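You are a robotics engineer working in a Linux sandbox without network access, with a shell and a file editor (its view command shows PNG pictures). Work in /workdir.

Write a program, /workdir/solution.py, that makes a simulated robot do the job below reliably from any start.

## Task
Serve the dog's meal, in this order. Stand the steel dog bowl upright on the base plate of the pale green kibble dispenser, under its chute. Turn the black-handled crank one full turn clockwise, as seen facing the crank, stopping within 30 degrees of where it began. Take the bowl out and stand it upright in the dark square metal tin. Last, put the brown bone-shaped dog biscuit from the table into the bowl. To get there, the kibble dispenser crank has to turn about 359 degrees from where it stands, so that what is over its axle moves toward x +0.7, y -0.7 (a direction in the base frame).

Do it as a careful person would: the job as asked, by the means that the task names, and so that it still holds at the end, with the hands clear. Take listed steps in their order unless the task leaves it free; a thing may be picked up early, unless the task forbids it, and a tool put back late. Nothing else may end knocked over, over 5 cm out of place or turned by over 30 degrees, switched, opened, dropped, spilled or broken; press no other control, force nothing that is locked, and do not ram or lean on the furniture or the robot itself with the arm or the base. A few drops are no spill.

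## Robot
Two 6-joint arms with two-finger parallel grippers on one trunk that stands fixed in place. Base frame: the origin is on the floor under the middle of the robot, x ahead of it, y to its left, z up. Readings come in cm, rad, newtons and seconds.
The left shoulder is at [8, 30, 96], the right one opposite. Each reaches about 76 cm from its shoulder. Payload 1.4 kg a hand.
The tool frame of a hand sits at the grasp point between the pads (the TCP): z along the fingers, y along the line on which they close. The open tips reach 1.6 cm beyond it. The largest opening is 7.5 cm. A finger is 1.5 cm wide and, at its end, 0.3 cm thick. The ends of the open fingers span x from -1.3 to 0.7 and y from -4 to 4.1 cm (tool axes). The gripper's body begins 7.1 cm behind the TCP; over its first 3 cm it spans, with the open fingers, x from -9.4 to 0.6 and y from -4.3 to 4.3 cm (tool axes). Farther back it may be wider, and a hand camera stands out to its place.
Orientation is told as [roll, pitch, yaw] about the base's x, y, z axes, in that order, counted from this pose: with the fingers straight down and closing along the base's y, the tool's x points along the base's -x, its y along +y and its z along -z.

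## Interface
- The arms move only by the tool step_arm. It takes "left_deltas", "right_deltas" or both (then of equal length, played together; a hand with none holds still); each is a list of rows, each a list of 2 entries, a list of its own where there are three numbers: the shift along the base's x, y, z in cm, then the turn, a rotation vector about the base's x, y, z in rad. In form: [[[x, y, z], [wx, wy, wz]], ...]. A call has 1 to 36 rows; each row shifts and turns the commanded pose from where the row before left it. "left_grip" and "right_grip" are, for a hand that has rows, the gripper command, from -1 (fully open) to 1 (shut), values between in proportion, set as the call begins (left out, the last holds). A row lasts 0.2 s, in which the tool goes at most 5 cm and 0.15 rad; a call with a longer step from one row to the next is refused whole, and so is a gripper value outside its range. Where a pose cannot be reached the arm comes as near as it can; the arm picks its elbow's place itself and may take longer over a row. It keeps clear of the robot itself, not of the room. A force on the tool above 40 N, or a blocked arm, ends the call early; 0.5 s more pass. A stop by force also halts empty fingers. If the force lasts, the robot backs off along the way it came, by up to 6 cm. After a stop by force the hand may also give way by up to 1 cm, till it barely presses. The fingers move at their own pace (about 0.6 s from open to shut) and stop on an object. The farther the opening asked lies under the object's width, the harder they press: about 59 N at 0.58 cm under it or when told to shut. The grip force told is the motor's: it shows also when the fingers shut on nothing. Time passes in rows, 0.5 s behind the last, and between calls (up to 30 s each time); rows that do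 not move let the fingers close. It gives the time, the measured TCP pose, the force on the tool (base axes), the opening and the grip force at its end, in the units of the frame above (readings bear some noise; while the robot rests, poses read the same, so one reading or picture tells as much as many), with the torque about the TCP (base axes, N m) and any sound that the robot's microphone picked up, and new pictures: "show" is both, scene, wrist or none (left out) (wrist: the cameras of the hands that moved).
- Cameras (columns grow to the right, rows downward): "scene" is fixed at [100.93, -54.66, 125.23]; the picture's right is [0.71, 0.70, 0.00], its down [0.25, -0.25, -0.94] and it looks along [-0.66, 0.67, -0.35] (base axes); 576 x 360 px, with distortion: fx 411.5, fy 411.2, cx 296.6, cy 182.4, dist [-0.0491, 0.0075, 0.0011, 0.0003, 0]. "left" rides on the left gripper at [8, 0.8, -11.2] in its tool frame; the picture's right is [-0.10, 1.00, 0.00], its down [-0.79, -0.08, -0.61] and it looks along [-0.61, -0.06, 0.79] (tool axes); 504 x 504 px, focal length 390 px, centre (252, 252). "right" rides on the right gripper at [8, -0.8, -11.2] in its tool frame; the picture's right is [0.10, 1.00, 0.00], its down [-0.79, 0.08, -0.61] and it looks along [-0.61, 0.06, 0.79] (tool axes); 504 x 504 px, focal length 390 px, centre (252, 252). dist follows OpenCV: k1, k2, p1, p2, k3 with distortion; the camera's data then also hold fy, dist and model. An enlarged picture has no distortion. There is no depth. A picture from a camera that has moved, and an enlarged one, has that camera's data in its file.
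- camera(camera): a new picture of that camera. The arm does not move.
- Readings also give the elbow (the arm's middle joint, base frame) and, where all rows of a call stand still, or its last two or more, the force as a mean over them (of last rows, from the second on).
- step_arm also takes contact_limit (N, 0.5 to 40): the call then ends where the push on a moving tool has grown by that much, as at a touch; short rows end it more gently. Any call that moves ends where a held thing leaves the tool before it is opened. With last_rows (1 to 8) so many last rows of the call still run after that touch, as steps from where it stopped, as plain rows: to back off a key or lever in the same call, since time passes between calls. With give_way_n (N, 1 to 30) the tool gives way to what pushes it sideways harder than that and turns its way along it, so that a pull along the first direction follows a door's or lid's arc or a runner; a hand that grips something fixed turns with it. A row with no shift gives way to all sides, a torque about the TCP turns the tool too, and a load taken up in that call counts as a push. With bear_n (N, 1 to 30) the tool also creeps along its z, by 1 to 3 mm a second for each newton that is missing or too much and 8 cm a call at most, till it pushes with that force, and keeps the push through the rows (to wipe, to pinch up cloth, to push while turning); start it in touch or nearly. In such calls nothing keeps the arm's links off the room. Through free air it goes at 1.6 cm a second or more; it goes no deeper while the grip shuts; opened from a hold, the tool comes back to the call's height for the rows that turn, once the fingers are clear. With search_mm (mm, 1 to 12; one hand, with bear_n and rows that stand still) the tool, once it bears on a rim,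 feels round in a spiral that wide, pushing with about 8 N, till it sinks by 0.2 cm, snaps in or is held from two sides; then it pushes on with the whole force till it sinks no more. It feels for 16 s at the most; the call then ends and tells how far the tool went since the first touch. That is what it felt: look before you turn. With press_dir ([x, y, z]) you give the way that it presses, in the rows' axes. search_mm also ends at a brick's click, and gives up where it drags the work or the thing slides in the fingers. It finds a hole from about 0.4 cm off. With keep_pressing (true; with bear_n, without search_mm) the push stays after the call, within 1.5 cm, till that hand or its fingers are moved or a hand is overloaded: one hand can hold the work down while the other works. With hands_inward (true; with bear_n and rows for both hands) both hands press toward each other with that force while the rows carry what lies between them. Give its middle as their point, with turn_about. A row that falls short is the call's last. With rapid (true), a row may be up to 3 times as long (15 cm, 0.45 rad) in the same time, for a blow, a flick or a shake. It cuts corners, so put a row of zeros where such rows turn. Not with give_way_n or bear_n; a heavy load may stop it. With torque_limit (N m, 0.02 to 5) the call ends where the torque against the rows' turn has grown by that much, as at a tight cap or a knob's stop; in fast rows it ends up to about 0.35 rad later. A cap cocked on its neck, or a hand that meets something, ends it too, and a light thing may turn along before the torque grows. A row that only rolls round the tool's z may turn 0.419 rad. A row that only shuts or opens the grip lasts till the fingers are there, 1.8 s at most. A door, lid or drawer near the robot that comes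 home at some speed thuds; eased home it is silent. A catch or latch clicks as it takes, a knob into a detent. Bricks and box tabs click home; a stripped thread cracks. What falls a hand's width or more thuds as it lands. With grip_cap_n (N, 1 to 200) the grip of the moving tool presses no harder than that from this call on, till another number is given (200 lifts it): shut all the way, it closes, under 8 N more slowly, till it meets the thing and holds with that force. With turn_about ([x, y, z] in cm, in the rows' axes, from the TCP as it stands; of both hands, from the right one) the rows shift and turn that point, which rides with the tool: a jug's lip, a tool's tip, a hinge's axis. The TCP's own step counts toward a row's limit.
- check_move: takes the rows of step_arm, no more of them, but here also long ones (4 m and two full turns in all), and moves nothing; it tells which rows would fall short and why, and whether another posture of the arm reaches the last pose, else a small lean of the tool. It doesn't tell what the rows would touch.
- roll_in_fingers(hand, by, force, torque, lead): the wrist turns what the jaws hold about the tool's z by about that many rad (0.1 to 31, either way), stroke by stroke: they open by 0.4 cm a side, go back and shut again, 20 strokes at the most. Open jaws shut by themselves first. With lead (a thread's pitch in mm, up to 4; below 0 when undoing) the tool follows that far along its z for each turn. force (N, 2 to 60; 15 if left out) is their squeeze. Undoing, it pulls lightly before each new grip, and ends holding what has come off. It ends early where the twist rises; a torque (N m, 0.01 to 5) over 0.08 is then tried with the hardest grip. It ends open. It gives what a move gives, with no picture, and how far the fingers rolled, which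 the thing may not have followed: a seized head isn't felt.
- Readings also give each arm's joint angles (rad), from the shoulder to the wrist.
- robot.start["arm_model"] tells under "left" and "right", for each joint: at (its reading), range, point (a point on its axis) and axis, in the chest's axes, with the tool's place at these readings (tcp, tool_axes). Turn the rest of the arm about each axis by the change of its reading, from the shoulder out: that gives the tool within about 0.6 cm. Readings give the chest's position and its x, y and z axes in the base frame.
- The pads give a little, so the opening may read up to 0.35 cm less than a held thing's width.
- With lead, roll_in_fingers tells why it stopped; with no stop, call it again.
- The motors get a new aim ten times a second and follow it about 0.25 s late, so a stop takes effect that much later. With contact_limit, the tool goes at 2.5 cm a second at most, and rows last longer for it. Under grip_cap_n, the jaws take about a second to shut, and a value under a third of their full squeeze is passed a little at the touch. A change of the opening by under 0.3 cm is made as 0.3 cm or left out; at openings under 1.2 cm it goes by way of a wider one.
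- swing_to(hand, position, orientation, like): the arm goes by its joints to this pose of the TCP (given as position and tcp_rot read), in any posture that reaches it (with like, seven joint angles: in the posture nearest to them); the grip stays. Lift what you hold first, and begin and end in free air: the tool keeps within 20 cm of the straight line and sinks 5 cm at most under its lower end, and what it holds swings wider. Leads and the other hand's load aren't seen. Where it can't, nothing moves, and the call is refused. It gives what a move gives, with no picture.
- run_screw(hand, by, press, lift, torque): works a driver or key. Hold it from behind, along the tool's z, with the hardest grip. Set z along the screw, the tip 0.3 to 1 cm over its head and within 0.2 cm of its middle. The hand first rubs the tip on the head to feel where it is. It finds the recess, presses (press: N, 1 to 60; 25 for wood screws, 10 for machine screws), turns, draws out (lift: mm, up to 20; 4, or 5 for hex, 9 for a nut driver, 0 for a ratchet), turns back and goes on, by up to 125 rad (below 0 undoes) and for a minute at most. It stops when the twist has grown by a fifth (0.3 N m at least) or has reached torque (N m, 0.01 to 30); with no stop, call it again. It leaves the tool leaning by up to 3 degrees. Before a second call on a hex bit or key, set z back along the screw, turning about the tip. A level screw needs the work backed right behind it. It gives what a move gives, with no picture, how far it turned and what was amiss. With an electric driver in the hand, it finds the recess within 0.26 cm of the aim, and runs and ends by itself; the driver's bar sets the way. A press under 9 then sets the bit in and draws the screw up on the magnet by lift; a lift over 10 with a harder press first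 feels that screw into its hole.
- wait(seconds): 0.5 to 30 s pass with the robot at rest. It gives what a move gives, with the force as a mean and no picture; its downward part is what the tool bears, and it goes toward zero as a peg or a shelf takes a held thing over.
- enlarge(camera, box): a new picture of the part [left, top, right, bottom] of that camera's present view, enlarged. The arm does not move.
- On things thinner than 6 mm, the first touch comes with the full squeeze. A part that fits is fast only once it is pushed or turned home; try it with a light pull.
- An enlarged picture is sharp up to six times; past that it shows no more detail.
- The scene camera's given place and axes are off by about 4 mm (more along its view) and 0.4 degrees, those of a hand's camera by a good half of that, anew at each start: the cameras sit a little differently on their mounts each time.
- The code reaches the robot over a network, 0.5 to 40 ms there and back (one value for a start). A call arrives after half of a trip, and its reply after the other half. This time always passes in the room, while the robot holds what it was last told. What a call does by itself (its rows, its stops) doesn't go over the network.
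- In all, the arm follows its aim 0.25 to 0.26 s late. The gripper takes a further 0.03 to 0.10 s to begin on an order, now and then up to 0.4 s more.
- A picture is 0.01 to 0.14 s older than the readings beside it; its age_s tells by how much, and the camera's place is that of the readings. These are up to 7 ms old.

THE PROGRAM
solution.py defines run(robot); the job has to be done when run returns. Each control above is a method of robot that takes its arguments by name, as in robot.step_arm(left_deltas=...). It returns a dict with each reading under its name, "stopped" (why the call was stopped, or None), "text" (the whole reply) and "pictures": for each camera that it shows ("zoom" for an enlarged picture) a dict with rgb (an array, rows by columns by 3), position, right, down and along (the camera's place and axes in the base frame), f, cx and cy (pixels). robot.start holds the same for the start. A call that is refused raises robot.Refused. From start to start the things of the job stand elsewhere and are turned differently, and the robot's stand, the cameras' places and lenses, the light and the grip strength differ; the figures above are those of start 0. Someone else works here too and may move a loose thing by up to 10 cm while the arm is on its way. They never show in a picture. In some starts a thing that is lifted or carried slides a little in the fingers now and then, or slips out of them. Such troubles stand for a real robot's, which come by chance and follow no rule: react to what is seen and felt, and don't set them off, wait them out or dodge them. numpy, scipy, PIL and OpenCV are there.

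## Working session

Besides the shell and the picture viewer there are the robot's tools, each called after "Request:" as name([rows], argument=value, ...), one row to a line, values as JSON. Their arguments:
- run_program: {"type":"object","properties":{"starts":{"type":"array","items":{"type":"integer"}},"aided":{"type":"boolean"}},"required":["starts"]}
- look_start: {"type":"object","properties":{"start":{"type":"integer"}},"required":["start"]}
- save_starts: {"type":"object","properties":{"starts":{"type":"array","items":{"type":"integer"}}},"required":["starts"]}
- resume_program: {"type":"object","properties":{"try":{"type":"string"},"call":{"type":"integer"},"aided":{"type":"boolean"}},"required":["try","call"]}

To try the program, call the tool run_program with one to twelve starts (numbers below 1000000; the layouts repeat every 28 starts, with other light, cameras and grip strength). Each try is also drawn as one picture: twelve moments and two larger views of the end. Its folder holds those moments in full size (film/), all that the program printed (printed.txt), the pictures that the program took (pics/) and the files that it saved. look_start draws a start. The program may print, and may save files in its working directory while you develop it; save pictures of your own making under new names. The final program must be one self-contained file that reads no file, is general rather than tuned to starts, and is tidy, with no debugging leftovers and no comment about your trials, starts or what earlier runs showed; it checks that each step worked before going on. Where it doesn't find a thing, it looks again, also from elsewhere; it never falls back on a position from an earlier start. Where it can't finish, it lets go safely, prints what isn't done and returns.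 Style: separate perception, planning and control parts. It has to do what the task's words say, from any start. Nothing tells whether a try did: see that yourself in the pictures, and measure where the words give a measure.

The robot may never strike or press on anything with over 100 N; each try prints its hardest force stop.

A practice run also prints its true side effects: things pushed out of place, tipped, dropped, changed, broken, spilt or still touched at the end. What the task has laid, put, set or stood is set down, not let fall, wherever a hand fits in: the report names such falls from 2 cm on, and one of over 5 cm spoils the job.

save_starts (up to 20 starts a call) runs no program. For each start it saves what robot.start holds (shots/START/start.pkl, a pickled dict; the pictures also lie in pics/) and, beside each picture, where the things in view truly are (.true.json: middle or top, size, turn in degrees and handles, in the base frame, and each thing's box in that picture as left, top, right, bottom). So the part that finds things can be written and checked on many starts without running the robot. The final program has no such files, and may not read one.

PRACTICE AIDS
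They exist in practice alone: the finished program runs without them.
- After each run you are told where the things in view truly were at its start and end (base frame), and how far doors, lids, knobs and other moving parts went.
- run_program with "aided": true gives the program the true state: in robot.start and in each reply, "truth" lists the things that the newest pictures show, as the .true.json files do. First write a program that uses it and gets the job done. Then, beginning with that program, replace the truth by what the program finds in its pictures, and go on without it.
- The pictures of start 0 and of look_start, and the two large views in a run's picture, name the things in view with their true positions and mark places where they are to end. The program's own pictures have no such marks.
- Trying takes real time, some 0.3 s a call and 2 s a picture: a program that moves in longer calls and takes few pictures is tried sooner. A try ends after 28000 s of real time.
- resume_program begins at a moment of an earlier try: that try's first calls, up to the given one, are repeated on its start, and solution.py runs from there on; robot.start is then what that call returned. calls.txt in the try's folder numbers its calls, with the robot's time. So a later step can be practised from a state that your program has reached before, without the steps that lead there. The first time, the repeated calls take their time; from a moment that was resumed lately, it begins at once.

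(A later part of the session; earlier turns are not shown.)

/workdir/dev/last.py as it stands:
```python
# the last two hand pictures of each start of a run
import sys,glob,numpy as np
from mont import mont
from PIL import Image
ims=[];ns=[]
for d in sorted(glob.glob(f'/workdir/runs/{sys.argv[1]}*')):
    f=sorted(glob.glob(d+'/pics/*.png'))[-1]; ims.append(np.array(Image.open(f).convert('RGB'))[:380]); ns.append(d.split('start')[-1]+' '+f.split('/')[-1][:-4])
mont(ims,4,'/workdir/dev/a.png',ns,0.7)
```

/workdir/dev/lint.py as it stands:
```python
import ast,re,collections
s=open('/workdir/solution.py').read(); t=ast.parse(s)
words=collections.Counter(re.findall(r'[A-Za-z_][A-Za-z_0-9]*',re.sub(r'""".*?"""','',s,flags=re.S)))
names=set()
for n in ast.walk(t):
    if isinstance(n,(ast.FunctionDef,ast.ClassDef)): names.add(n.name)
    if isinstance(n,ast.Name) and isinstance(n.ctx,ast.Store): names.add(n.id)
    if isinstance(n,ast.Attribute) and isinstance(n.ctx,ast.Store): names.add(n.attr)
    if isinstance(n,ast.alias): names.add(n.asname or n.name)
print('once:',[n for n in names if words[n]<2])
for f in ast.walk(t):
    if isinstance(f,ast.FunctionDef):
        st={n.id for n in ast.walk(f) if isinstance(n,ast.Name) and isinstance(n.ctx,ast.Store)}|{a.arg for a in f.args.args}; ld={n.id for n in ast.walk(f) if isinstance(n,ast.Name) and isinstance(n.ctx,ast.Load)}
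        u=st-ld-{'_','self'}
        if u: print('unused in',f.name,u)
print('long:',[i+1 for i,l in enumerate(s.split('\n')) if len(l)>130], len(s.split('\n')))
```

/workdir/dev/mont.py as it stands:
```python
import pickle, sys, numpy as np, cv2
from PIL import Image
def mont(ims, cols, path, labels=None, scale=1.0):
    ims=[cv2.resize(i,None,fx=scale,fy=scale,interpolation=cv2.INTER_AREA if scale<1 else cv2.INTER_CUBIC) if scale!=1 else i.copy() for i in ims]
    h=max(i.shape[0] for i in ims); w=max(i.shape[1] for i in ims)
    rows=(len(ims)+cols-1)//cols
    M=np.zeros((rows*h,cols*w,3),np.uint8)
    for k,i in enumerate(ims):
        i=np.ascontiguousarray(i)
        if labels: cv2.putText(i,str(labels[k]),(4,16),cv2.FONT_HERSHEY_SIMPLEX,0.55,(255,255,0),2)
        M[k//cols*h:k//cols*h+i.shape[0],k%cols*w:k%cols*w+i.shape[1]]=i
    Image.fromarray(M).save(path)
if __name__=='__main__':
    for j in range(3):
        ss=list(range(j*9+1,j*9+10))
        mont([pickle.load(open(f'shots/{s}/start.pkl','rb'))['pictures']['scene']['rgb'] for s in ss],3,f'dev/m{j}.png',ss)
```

Request:
run_program(starts=[200,201,202,203,204,205,206,207,208,209,210,211])

```text
start 200: the program ran to its end; ended at 311 s after 220 calls; force stops 0; side effects: none; picture: runs/034_start200/film.png
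truly, at the start (base frame, cm): dog food bowl middle [30.9, 15.5, 77.8], turned -59.0 degrees; kibble dispenser stand top [45.0, -12.0, 76.2], turned -90.0 degrees; kibble dispenser crank middle [42.2, -15.3, 98.1], turned to 1.2 degrees (shut 0.0, open 360.0); brownie tray top [53.0, 14.0, 75.4], turned 90.0 degrees; dog biscuit middle [22.2, 32.1, 75.5], turned -39.0 degrees; kibble dispenser middle [48.0, -12.0, 98.5], turned -90.0 degrees; brownie tray middle [53.0, 14.0, 77.0], turned 90.0 degrees; apple middle [80.0, -28.7, 79.0], turned -179.0 degrees
truly, at the end (base frame, cm): dog food bowl middle [53.6, 14.5, 78.2], turned -20.0 degrees; kibble dispenser stand top [45.0, -12.0, 76.2], turned -90.0 degrees; kibble dispenser crank middle [42.2, -15.3, 98.7], turned to 350.4 degrees (shut 0.0, open 360.0); brownie tray top [53.0, 14.0, 75.4], turned 90.0 degrees; dog biscuit middle [53.1, 12.7, 77.0], turned 108.0 degrees; kibble dispenser middle [48.0, -12.0, 98.5], turned -90.0 degrees; brownie tray middle [53.0, 14.0, 77.0], turned 90.0 degrees
truly, parts that move: kibble dispenser crank turns from 0 (shut) to 360 (open) degrees: 1.2 at the start, 1.2 to 350.4 on the way, 350.4 at the end
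The meal is served.

start 201: the program ran to its end; ended at 314 s after 225 calls; force stops 0; side effects: none; picture: runs/034_start201/film.png
truly, at the start (base frame, cm): dog food bowl middle [40.7, 6.9, 77.8], turned 146.0 degrees; kibble dispenser stand top [65.1, -1.4, 76.2], turned -45.0 degrees; kibble dispenser crank middle [65.4, -5.8, 98.1], turned to 1.2 degrees (shut 0.0, open 360.0); brownie tray top [56.0, 24.5, 75.4], turned -38.0 degrees; dog biscuit middle [20.6, 19.3, 75.5], turned 157.0 degrees; brownie tray middle [56.0, 24.5, 77.0], turned -38.0 degrees; kibble dispenser middle [67.2, 0.7, 98.5], turned -45.0 degrees
truly, at the end (base frame, cm): dog food bowl middle [56.8, 22.9, 78.2], turned 126.0 degrees; kibble dispenser stand top [65.1, -1.4, 76.2], turned -45.0 degrees; kibble dispenser crank middle [65.4, -5.8, 97.9], turned to 365.3 degrees (shut 0.0, open 360.0); brownie tray top [56.0, 24.5, 75.4], turned -38.0 degrees; dog biscuit middle [55.8, 21.8, 78.6], turned 147.0 degrees; brownie tray middle [56.0, 24.5, 77.0], turned -38.0 degrees
truly, parts that move: kibble dispenser crank turns from 0 (shut) to 360 (open) degrees: 1.2 at the start, 1.2 to 365.3 on the way, 365.3 at the end
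The meal is served.

start 202: the program ran to its end; ended at 395 s after 261 calls; force stops 0; side effects: none; picture: runs/034_start202/film.png
truly, at the start (base frame, cm): dog food bowl middle [41.1, 12.0, 77.8], turned -132.0 degrees; kibble dispenser stand top [61.5, 2.1, 76.2], turned -45.0 degrees; kibble dispenser crank middle [61.9, -2.3, 98.1], turned to 1.2 degrees (shut 0.0, open 360.0); brownie tray top [51.1, 30.5, 75.4], turned 49.0 degrees; dog biscuit middle [21.1, 16.8, 75.5], turned -74.0 degrees; brownie tray middle [51.1, 30.5, 77.0], turned 49.0 degrees; kibble dispenser middle [63.6, 4.2, 98.5], turned -45.0 degrees
truly, at the end (base frame, cm): dog food bowl middle [51.6, 30.6, 78.2], turned -158.0 degrees; kibble dispenser stand top [61.5, 2.1, 76.2], turned -45.0 degrees; kibble dispenser crank middle [61.9, -2.3, 98.2], turned to 359.8 degrees (shut 0.0, open 360.0); brownie tray top [51.1, 30.5, 75.4], turned 49.0 degrees; dog biscuit middle [52.1, 28.4, 76.3], turned 21.0 degrees; brownie tray middle [51.1, 30.5, 77.0], turned 49.0 degrees
truly, parts that move: kibble dispenser crank turns from 0 (shut) to 360 (open) degrees: 1.2 at the start, 1.2 to 359.8 on the way, 359.8 at the end
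Setback: the bowl is not in the fingers.
The meal is served.

start 203: the program ran to its end; ended at 322 s after 226 calls; force stops 0; side effects: none; picture: runs/034_start203/film.png
truly, at the start (base frame, cm): dog food bowl middle [41.0, -3.7, 77.8], turned -141.0 degrees; kibble dispenser stand top [68.6, -4.9, 76.2], turned -45.0 degrees; kibble dispenser crank middle [68.9, -9.3, 98.1], turned to 1.2 degrees (shut 0.0, open 360.0); dog biscuit middle [31.3, 2.3, 75.5], turned 41.0 degrees; brownie tray middle [55.9, 19.1, 77.0], turned 135.0 degrees
truly, at the end (base frame, cm): dog food bowl middle [55.9, 19.4, 78.2], turned -86.0 degrees; kibble dispenser stand top [68.6, -4.9, 76.2], turned -45.0 degrees; kibble dispenser crank middle [68.9, -9.3, 98.3], turned to 357.9 degrees (shut 0.0, open 360.0); brownie tray top [55.9, 19.1, 75.4], turned 135.0 degrees; dog biscuit middle [53.7, 20.2, 77.4], turned -178.0 degrees; brownie tray middle [55.9, 19.1, 77.0], turned 135.0 degrees
truly, parts that move: kibble dispenser crank turns from 0 (shut) to 360 (open) degrees: 1.2 at the start, 0.7 to 357.9 on the way, 357.9 at the end
The meal is served.

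start 204: the program ran to its end; ended at 345 s after 233 calls; force stops 0; side effects: none; picture: runs/034_start204/film.png
truly, at the start (base frame, cm): dog food bowl middle [39.9, 5.8, 77.8], turned 43.0 degrees; kibble dispenser stand top [68.6, 2.1, 76.2], turned -45.0 degrees; kibble dispenser crank middle [68.9, -2.3, 98.1], turned to 1.2 degrees (shut 0.0, open 360.0); brownie tray top [55.9, 29.8, 75.4], turned -135.0 degrees; dog biscuit middle [27.3, 23.1, 75.5], turned 104.0 degrees; brownie tray middle [55.9, 29.8, 77.0], turned -135.0 degrees; kibble dispenser middle [70.7, 4.2, 98.5], turned -45.0 degrees
truly, at the end (base frame, cm): dog food bowl middle [56.1, 28.1, 78.2], turned 15.0 degrees; kibble dispenser stand top [68.6, 2.1, 76.2], turned -45.0 degrees; kibble dispenser crank middle [68.9, -2.3, 97.9], turned to 365.6 degrees (shut 0.0, open 360.0); brownie tray top [56.0, 29.7, 75.4], turned -135.0 degrees; dog biscuit middle [54.3, 27.8, 76.9], turned -168.0 degrees; brownie tray middle [56.0, 29.7, 77.0], turned -135.0 degrees
truly, parts that move: kibble dispenser crank turns from 0 (shut) to 360 (open) degrees: 1.2 at the start, 1.2 to 365.6 on the way, 365.6 at the end
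The meal is served.

start 205: the program ran to its end; ended at 358 s after 240 calls; force stops 0; side effects: none; picture: runs/034_start205/film.png
truly, at the start (base frame, cm): dog food bowl middle [43.4, 7.5, 77.8], turned 50.0 degrees; kibble dispenser stand top [68.6, 2.1, 76.2], turned -45.0 degrees; kibble dispenser crank middle [68.9, -2.3, 98.1], turned to 1.2 degrees (shut 0.0, open 360.0); brownie tray top [55.9, 26.2, 75.4], turned 135.0 degrees; dog biscuit middle [34.9, 18.8, 75.5], turned 38.0 degrees; brownie tray middle [55.9, 26.2, 77.0], turned 135.0 degrees; kibble dispenser middle [70.7, 4.2, 98.5], turned -45.0 degrees
truly, at the end (base frame, cm): dog food bowl middle [56.4, 26.0, 78.2], turned 26.0 degrees; kibble dispenser stand top [68.6, 2.1, 76.2], turned -45.0 degrees; kibble dispenser crank middle [68.9, -2.3, 98.1], turned to 361.9 degrees (shut 0.0, open 360.0); brownie tray top [55.9, 26.2, 75.4], turned 135.0 degrees; dog biscuit middle [57.1, 26.5, 76.9], turned 160.0 degrees; brownie tray middle [55.9, 26.2, 77.0], turned 135.0 degrees
truly, parts that move: kibble dispenser crank turns from 0 (shut) to 360 (open) degrees: 1.2 at the start, 1.2 to 361.9 on the way, 361.9 at the end
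Setback: the biscuit is not in the fingers.
The meal is served.

start 206: the program ran to its end; ended at 319 s after 232 calls; force stops 0; side effects: none; picture: runs/034_start206/film.png
truly, at the start (base frame, cm): dog food bowl middle [40.0, 3.3, 77.8], turned -161.0 degrees; kibble dispenser stand top [68.6, -4.9, 76.2], turned -45.0 degrees; kibble dispenser crank middle [68.9, -9.3, 98.1], turned to 1.2 degrees (shut 0.0, open 360.0); brownie tray top [60.8, 21.5, 75.4], turned 130.0 degrees; dog biscuit middle [27.6, 12.5, 75.5], turned 132.0 degrees; brownie tray middle [60.8, 21.5, 77.0], turned 130.0 degrees; kibble dispenser middle [70.7, -2.8, 98.5], turned -45.0 degrees
truly, at the end (base frame, cm): dog food bowl middle [60.9, 21.0, 78.2], turned 176.0 degrees; kibble dispenser stand top [68.6, -5.0, 76.2], turned -45.0 degrees; kibble dispenser crank middle [68.9, -9.3, 98.3], turned to 357.9 degrees (shut 0.0, open 360.0); brownie tray top [60.8, 21.5, 75.4], turned 130.0 degrees; dog biscuit middle [59.5, 23.0, 76.9], turned -11.0 degrees; brownie tray middle [60.8, 21.5, 77.0], turned 130.0 degrees
truly, parts that move: kibble dispenser crank turns from 0 (shut) to 360 (open) degrees: 1.2 at the start, 1.2 to 357.9 on the way, 357.9 at the end
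The meal is served.

start 207: the program ran to its end; ended at 360 s after 248 calls; force stops 0; side effects: none; picture: runs/034_start207/film.png
truly, at the start (base frame, cm): dog food bowl middle [41.6, 2.0, 77.8], turned 144.0 degrees; kibble dispenser stand top [68.6, -4.9, 76.2], turned -45.0 degrees; kibble dispenser crank middle [68.9, -9.3, 98.1], turned to 1.2 degrees (shut 0.0, open 360.0); brownie tray top [57.0, 19.5, 75.4], turned 51.0 degrees; dog biscuit middle [22.1, 9.2, 75.5], turned -99.0 degrees; brownie tray middle [57.0, 19.5, 77.0], turned 51.0 degrees
truly, at the end (base frame, cm): dog food bowl middle [57.6, 20.2, 78.2], turned 176.0 degrees; kibble dispenser stand top [68.6, -4.9, 76.2], turned -45.0 degrees; kibble dispenser crank middle [68.9, -9.3, 98.3], turned to 357.4 degrees (shut 0.0, open 360.0); brownie tray top [57.0, 19.5, 75.4], turned 51.0 degrees; dog biscuit middle [59.7, 17.9, 77.1], turned 8.0 degrees; brownie tray middle [57.0, 19.5, 77.0], turned 51.0 degrees
truly, parts that move: kibble dispenser crank turns from 0 (shut) to 360 (open) degrees: 1.2 at the start, 1.2 to 357.4 on the way, 357.4 at the end
Setback: the bowl is no longer where it was.
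The meal is served.

start 208: the program ran to its end; ended at 300 s after 226 calls; force stops 0; side effects: none; picture: runs/034_start208/film.png
truly, at the start (base frame, cm): dog food bowl middle [39.2, 8.8, 77.8], turned 127.0 degrees; kibble dispenser stand top [68.6, 2.1, 76.2], turned -45.0 degrees; kibble dispenser crank middle [68.9, -2.3, 98.1], turned to 1.2 degrees (shut 0.0, open 360.0); brownie tray top [63.8, 36.6, 75.4], turned 49.0 degrees; dog biscuit middle [43.8, 20.8, 75.5], turned 135.0 degrees; brownie tray middle [63.8, 36.6, 77.0], turned 49.0 degrees; kibble dispenser middle [70.7, 4.2, 98.5], turned -45.0 degrees
truly, at the end (base frame, cm): dog food bowl middle [64.5, 36.4, 78.2], turned 107.0 degrees; kibble dispenser stand top [68.6, 2.1, 76.2], turned -45.0 degrees; kibble dispenser crank middle [68.9, -2.2, 97.7], turned to 368.8 degrees (shut 0.0, open 360.0); brownie tray top [63.8, 36.6, 75.4], turned 49.0 degrees; dog biscuit middle [66.2, 33.0, 76.9], turned -154.0 degrees; brownie tray middle [63.8, 36.6, 77.0], turned 49.0 degrees
truly, parts that move: kibble dispenser crank turns from 0 (shut) to 360 (open) degrees: 1.2 at the start, 1.2 to 368.8 on the way, 368.8 at the end
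The meal is served.

start 209: the program ran to its end; ended at 336 s after 236 calls; force stops 0; side effects: none; picture: runs/034_start209/film.png
truly, at the start (base frame, cm): dog food bowl middle [42.6, 3.6, 77.8], turned -159.0 degrees; kibble dispenser stand top [72.1, -1.4, 76.2], turned -45.0 degrees; kibble dispenser crank middle [72.5, -5.8, 98.1], turned to 1.2 degrees (shut 0.0, open 360.0); brownie tray top [65.0, 28.1, 75.4], turned -53.0 degrees; dog biscuit middle [27.3, 11.6, 75.5], turned 97.0 degrees; brownie tray middle [65.0, 28.1, 77.0], turned -53.0 degrees
truly, at the end (base frame, cm): dog food bowl middle [65.5, 27.7, 78.2], turned -179.0 degrees; kibble dispenser stand top [72.1, -1.4, 76.2], turned -45.0 degrees; kibble dispenser crank middle [72.5, -5.8, 97.8], turned to 367.2 degrees (shut 0.0, open 360.0); brownie tray top [65.0, 28.1, 75.4], turned -53.0 degrees; dog biscuit middle [67.1, 26.8, 77.1], turned 162.0 degrees
truly, parts that move: kibble dispenser crank turns from 0 (shut) to 360 (open) degrees: 1.2 at the start, 1.1 to 367.2 on the way, 367.2 at the end
The meal is served.

start 210: the program ran to its end; ended at 300 s after 215 calls; force stops 0; side effects: none; picture: runs/034_start210/film.png
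truly, at the start (base frame, cm): dog food bowl middle [28.6, 12.3, 77.8], turned 8.0 degrees; kibble dispenser stand top [45.0, -12.0, 76.2], turned -90.0 degrees; kibble dispenser crank middle [42.2, -15.3, 98.1], turned to 1.2 degrees (shut 0.0, open 360.0); brownie tray top [51.4, 13.6, 75.4], turned 77.0 degrees; dog biscuit middle [28.4, 34.9, 75.5], turned 172.0 degrees; kibble dispenser middle [48.0, -12.0, 98.5], turned -90.0 degrees; brownie tray middle [51.4, 13.6, 77.0], turned 77.0 degrees; apple middle [80.0, -28.7, 79.0], turned -179.0 degrees
truly, at the end (base frame, cm): dog food bowl middle [52.1, 14.0, 78.2], turned 87.0 degrees; kibble dispenser stand top [45.0, -12.0, 76.2], turned -90.0 degrees; brownie tray top [51.4, 13.6, 75.4], turned 77.0 degrees; dog biscuit middle [51.7, 13.1, 77.0], turned -93.0 degrees; kibble dispenser middle [48.0, -12.0, 98.5], turned -90.0 degrees; brownie tray middle [51.4, 13.6, 77.0], turned 77.0 degrees
truly, parts that move: kibble dispenser crank turns from 0 (shut) to 360 (open) degrees: 1.2 at the start, 1.2 to 349.6 on the way, 349.6 at the end
The meal is served.

start 211: the program ran to its end; ended at 381 s after 254 calls; force stops 0; side effects: none; picture: runs/034_start211/film.png
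truly, at the start (base frame, cm): dog food bowl middle [37.6, 7.4, 77.8], turned 50.0 degrees; kibble dispenser stand top [65.1, -1.4, 76.2], turned -45.0 degrees; kibble dispenser crank middle [65.4, -5.8, 98.1], turned to 1.2 degrees (shut 0.0, open 360.0); brownie tray top [56.8, 25.2, 75.4], turned -44.0 degrees; dog biscuit middle [21.6, 17.6, 75.5], turned -50.0 degrees; brownie tray middle [56.8, 25.2, 77.0], turned -44.0 degrees; kibble dispenser middle [67.2, 0.7, 98.5], turned -45.0 degrees
truly, at the end (base frame, cm): dog food bowl middle [57.7, 25.5, 78.2], turned 29.0 degrees; kibble dispenser stand top [65.1, -1.4, 76.2], turned -45.0 degrees; kibble dispenser crank middle [65.4, -5.8, 98.0], turned to 362.3 degrees (shut 0.0, open 360.0); brownie tray top [56.8, 25.2, 75.4], turned -44.0 degrees; dog biscuit middle [57.0, 25.7, 78.6], turned -118.0 degrees; brownie tray middle [56.8, 25.2, 77.0], turned -44.0 degrees
truly, parts that move: kibble dispenser crank turns from 0 (shut) to 360 (open) degrees: 1.2 at the start, 1.2 to 362.3 on the way, 362.3 at the end
Setback: the bowl is no longer where it was.
The meal is served.
```

```bash
cd /workdir/dev; cp ../solution.py good_034.py; cp -r ../src src_ctx6a; python3 last.py 034
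```

```text
(no output)
```

View /workdir/dev/a.png

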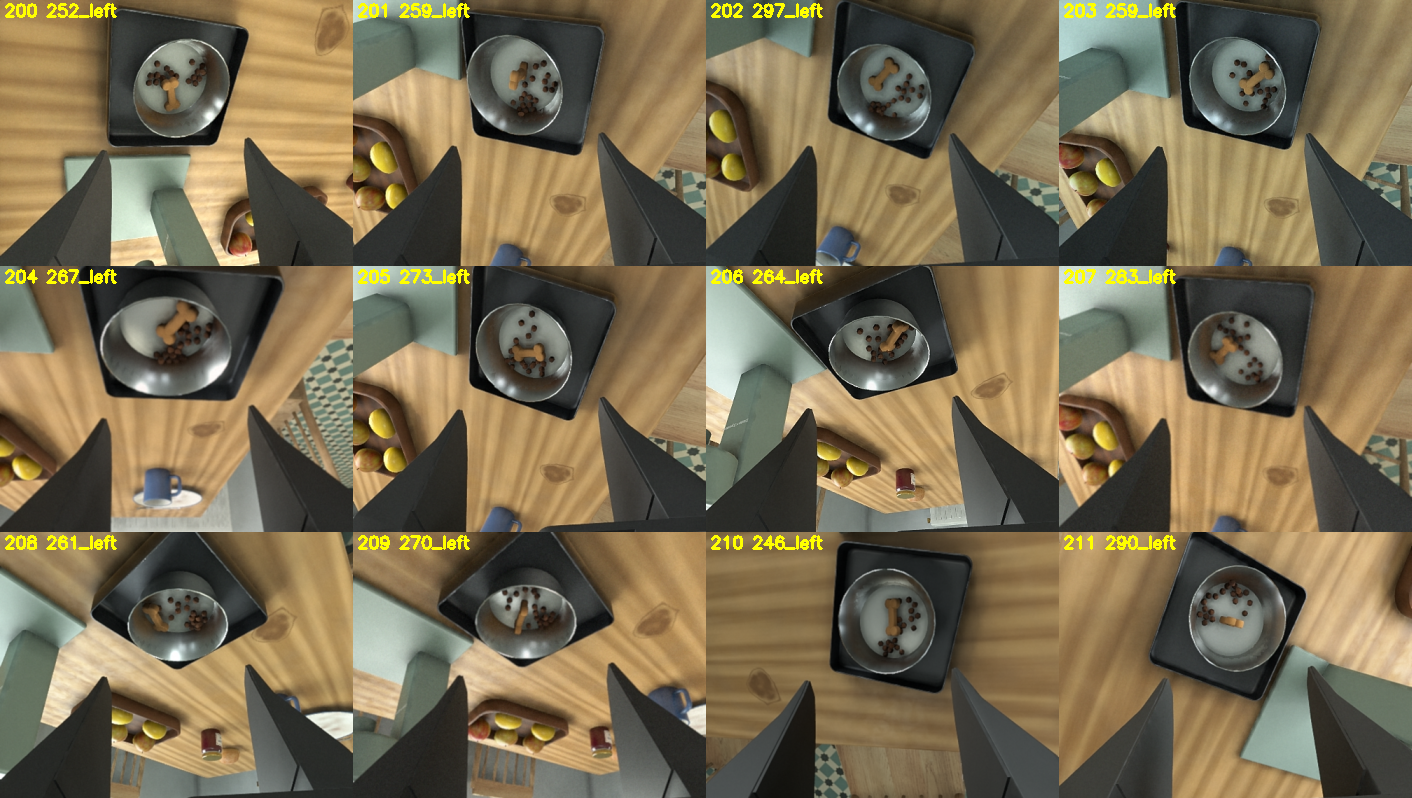

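View /workdir/runs/034_start211/film.png

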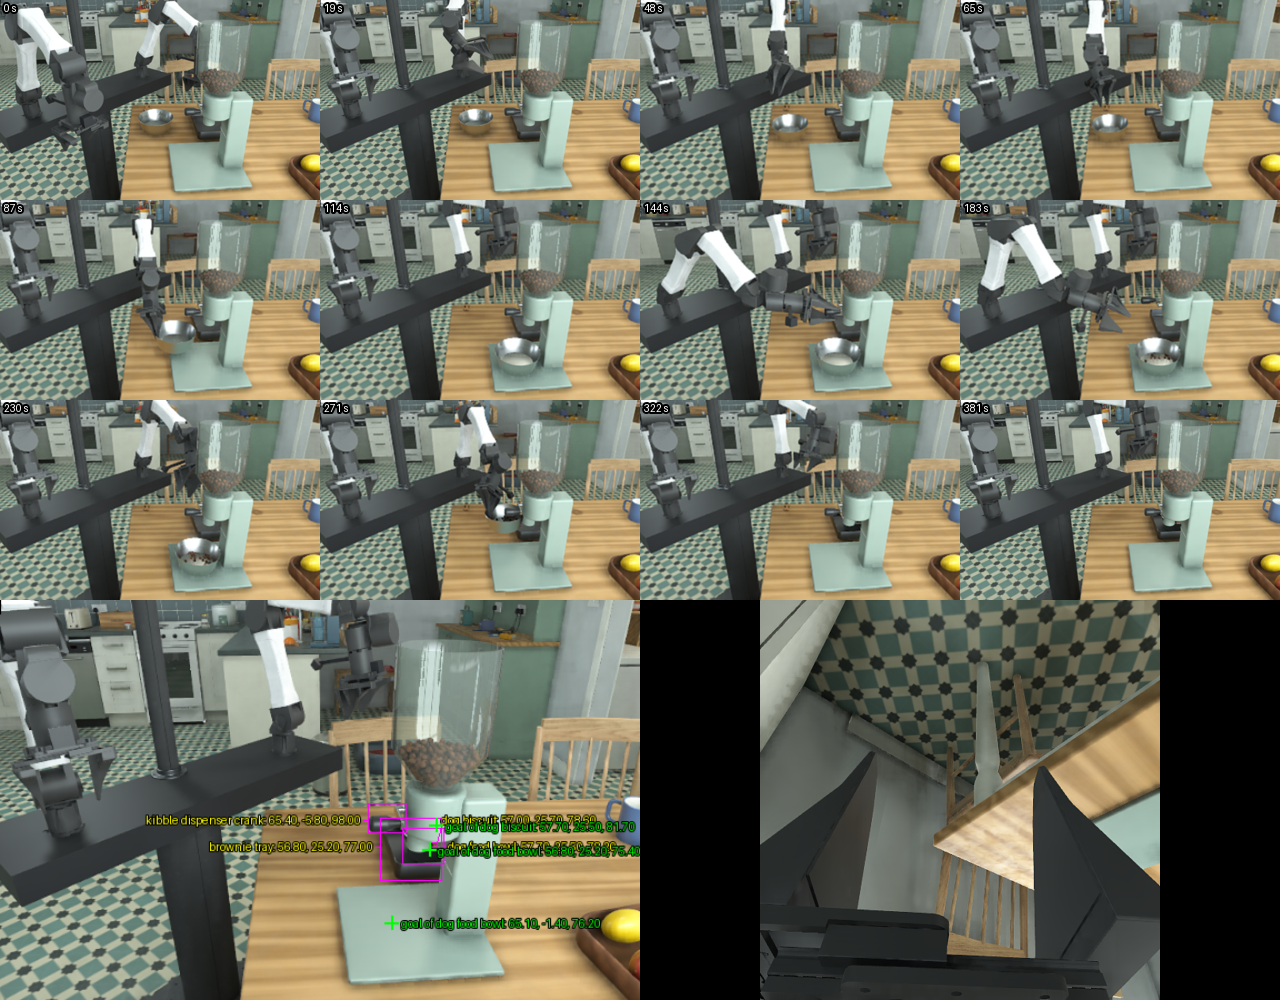

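```bash
cd /workdir/dev; python3 - <<'E'
import glob,numpy as np
from mont import mont
from PIL import Image
ims=[];ns=[]
for d in ['034_start201','034_start211','033_start66','034_start200','034_start209','034_start210']:
    fs=sorted(glob.glob(f'/workdir/runs/{d}/pics/*.png'))
    for f in fs[-4:-2]: ims.append(np.array(Image.open(f).convert('RGB'))[:400]); ns.append(d.split('start')[-1]+' '+f.split('/')[-1][:-4])
mont(ims,4,'/workdir/dev/a.png',ns,0.7)
E
```

```text
(no output)
```

View /workdir/dev/a.png

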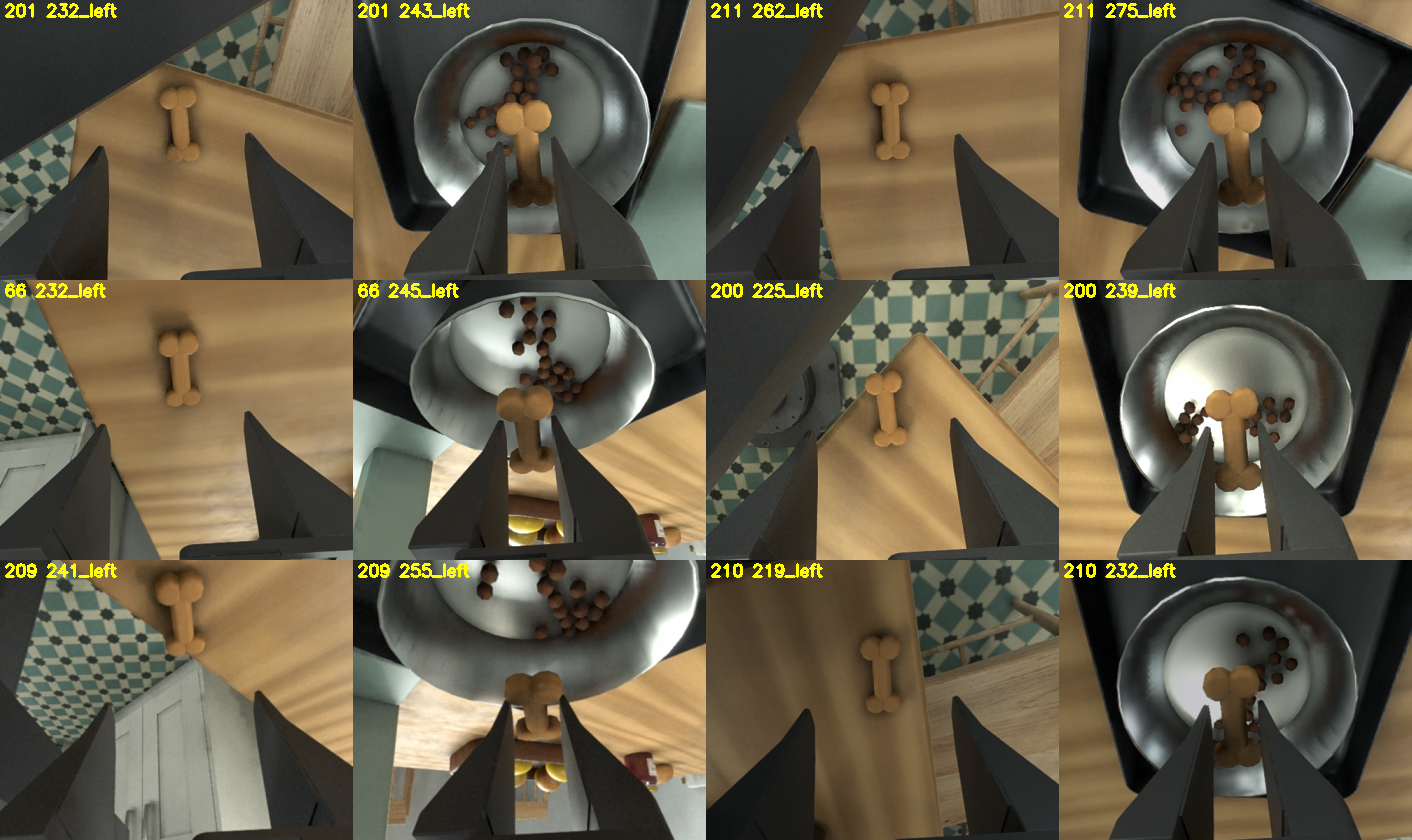

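```bash
cd /workdir && cmp solution.py dev/good_034.py && echo same && wc -l solution.py && python3 dev/lint.py; grep -n -i -E "truth|open\(|pickle|imwrite|\.save|start [0-9]|trial|debug" solution.py | head -20; ls; ls src
```

```text
same
1821 solution.py
once: []
unused in search_rim {'score'}
unused in tin_contour {'eye'}
long: [] 1822
__pycache__
dev
pics
runs
shots
solution.py
src
start0
p1_geometry.py
p2_perception.py
p2b_world.py
p3_planning.py
p4_control.py
p5_job.py
```

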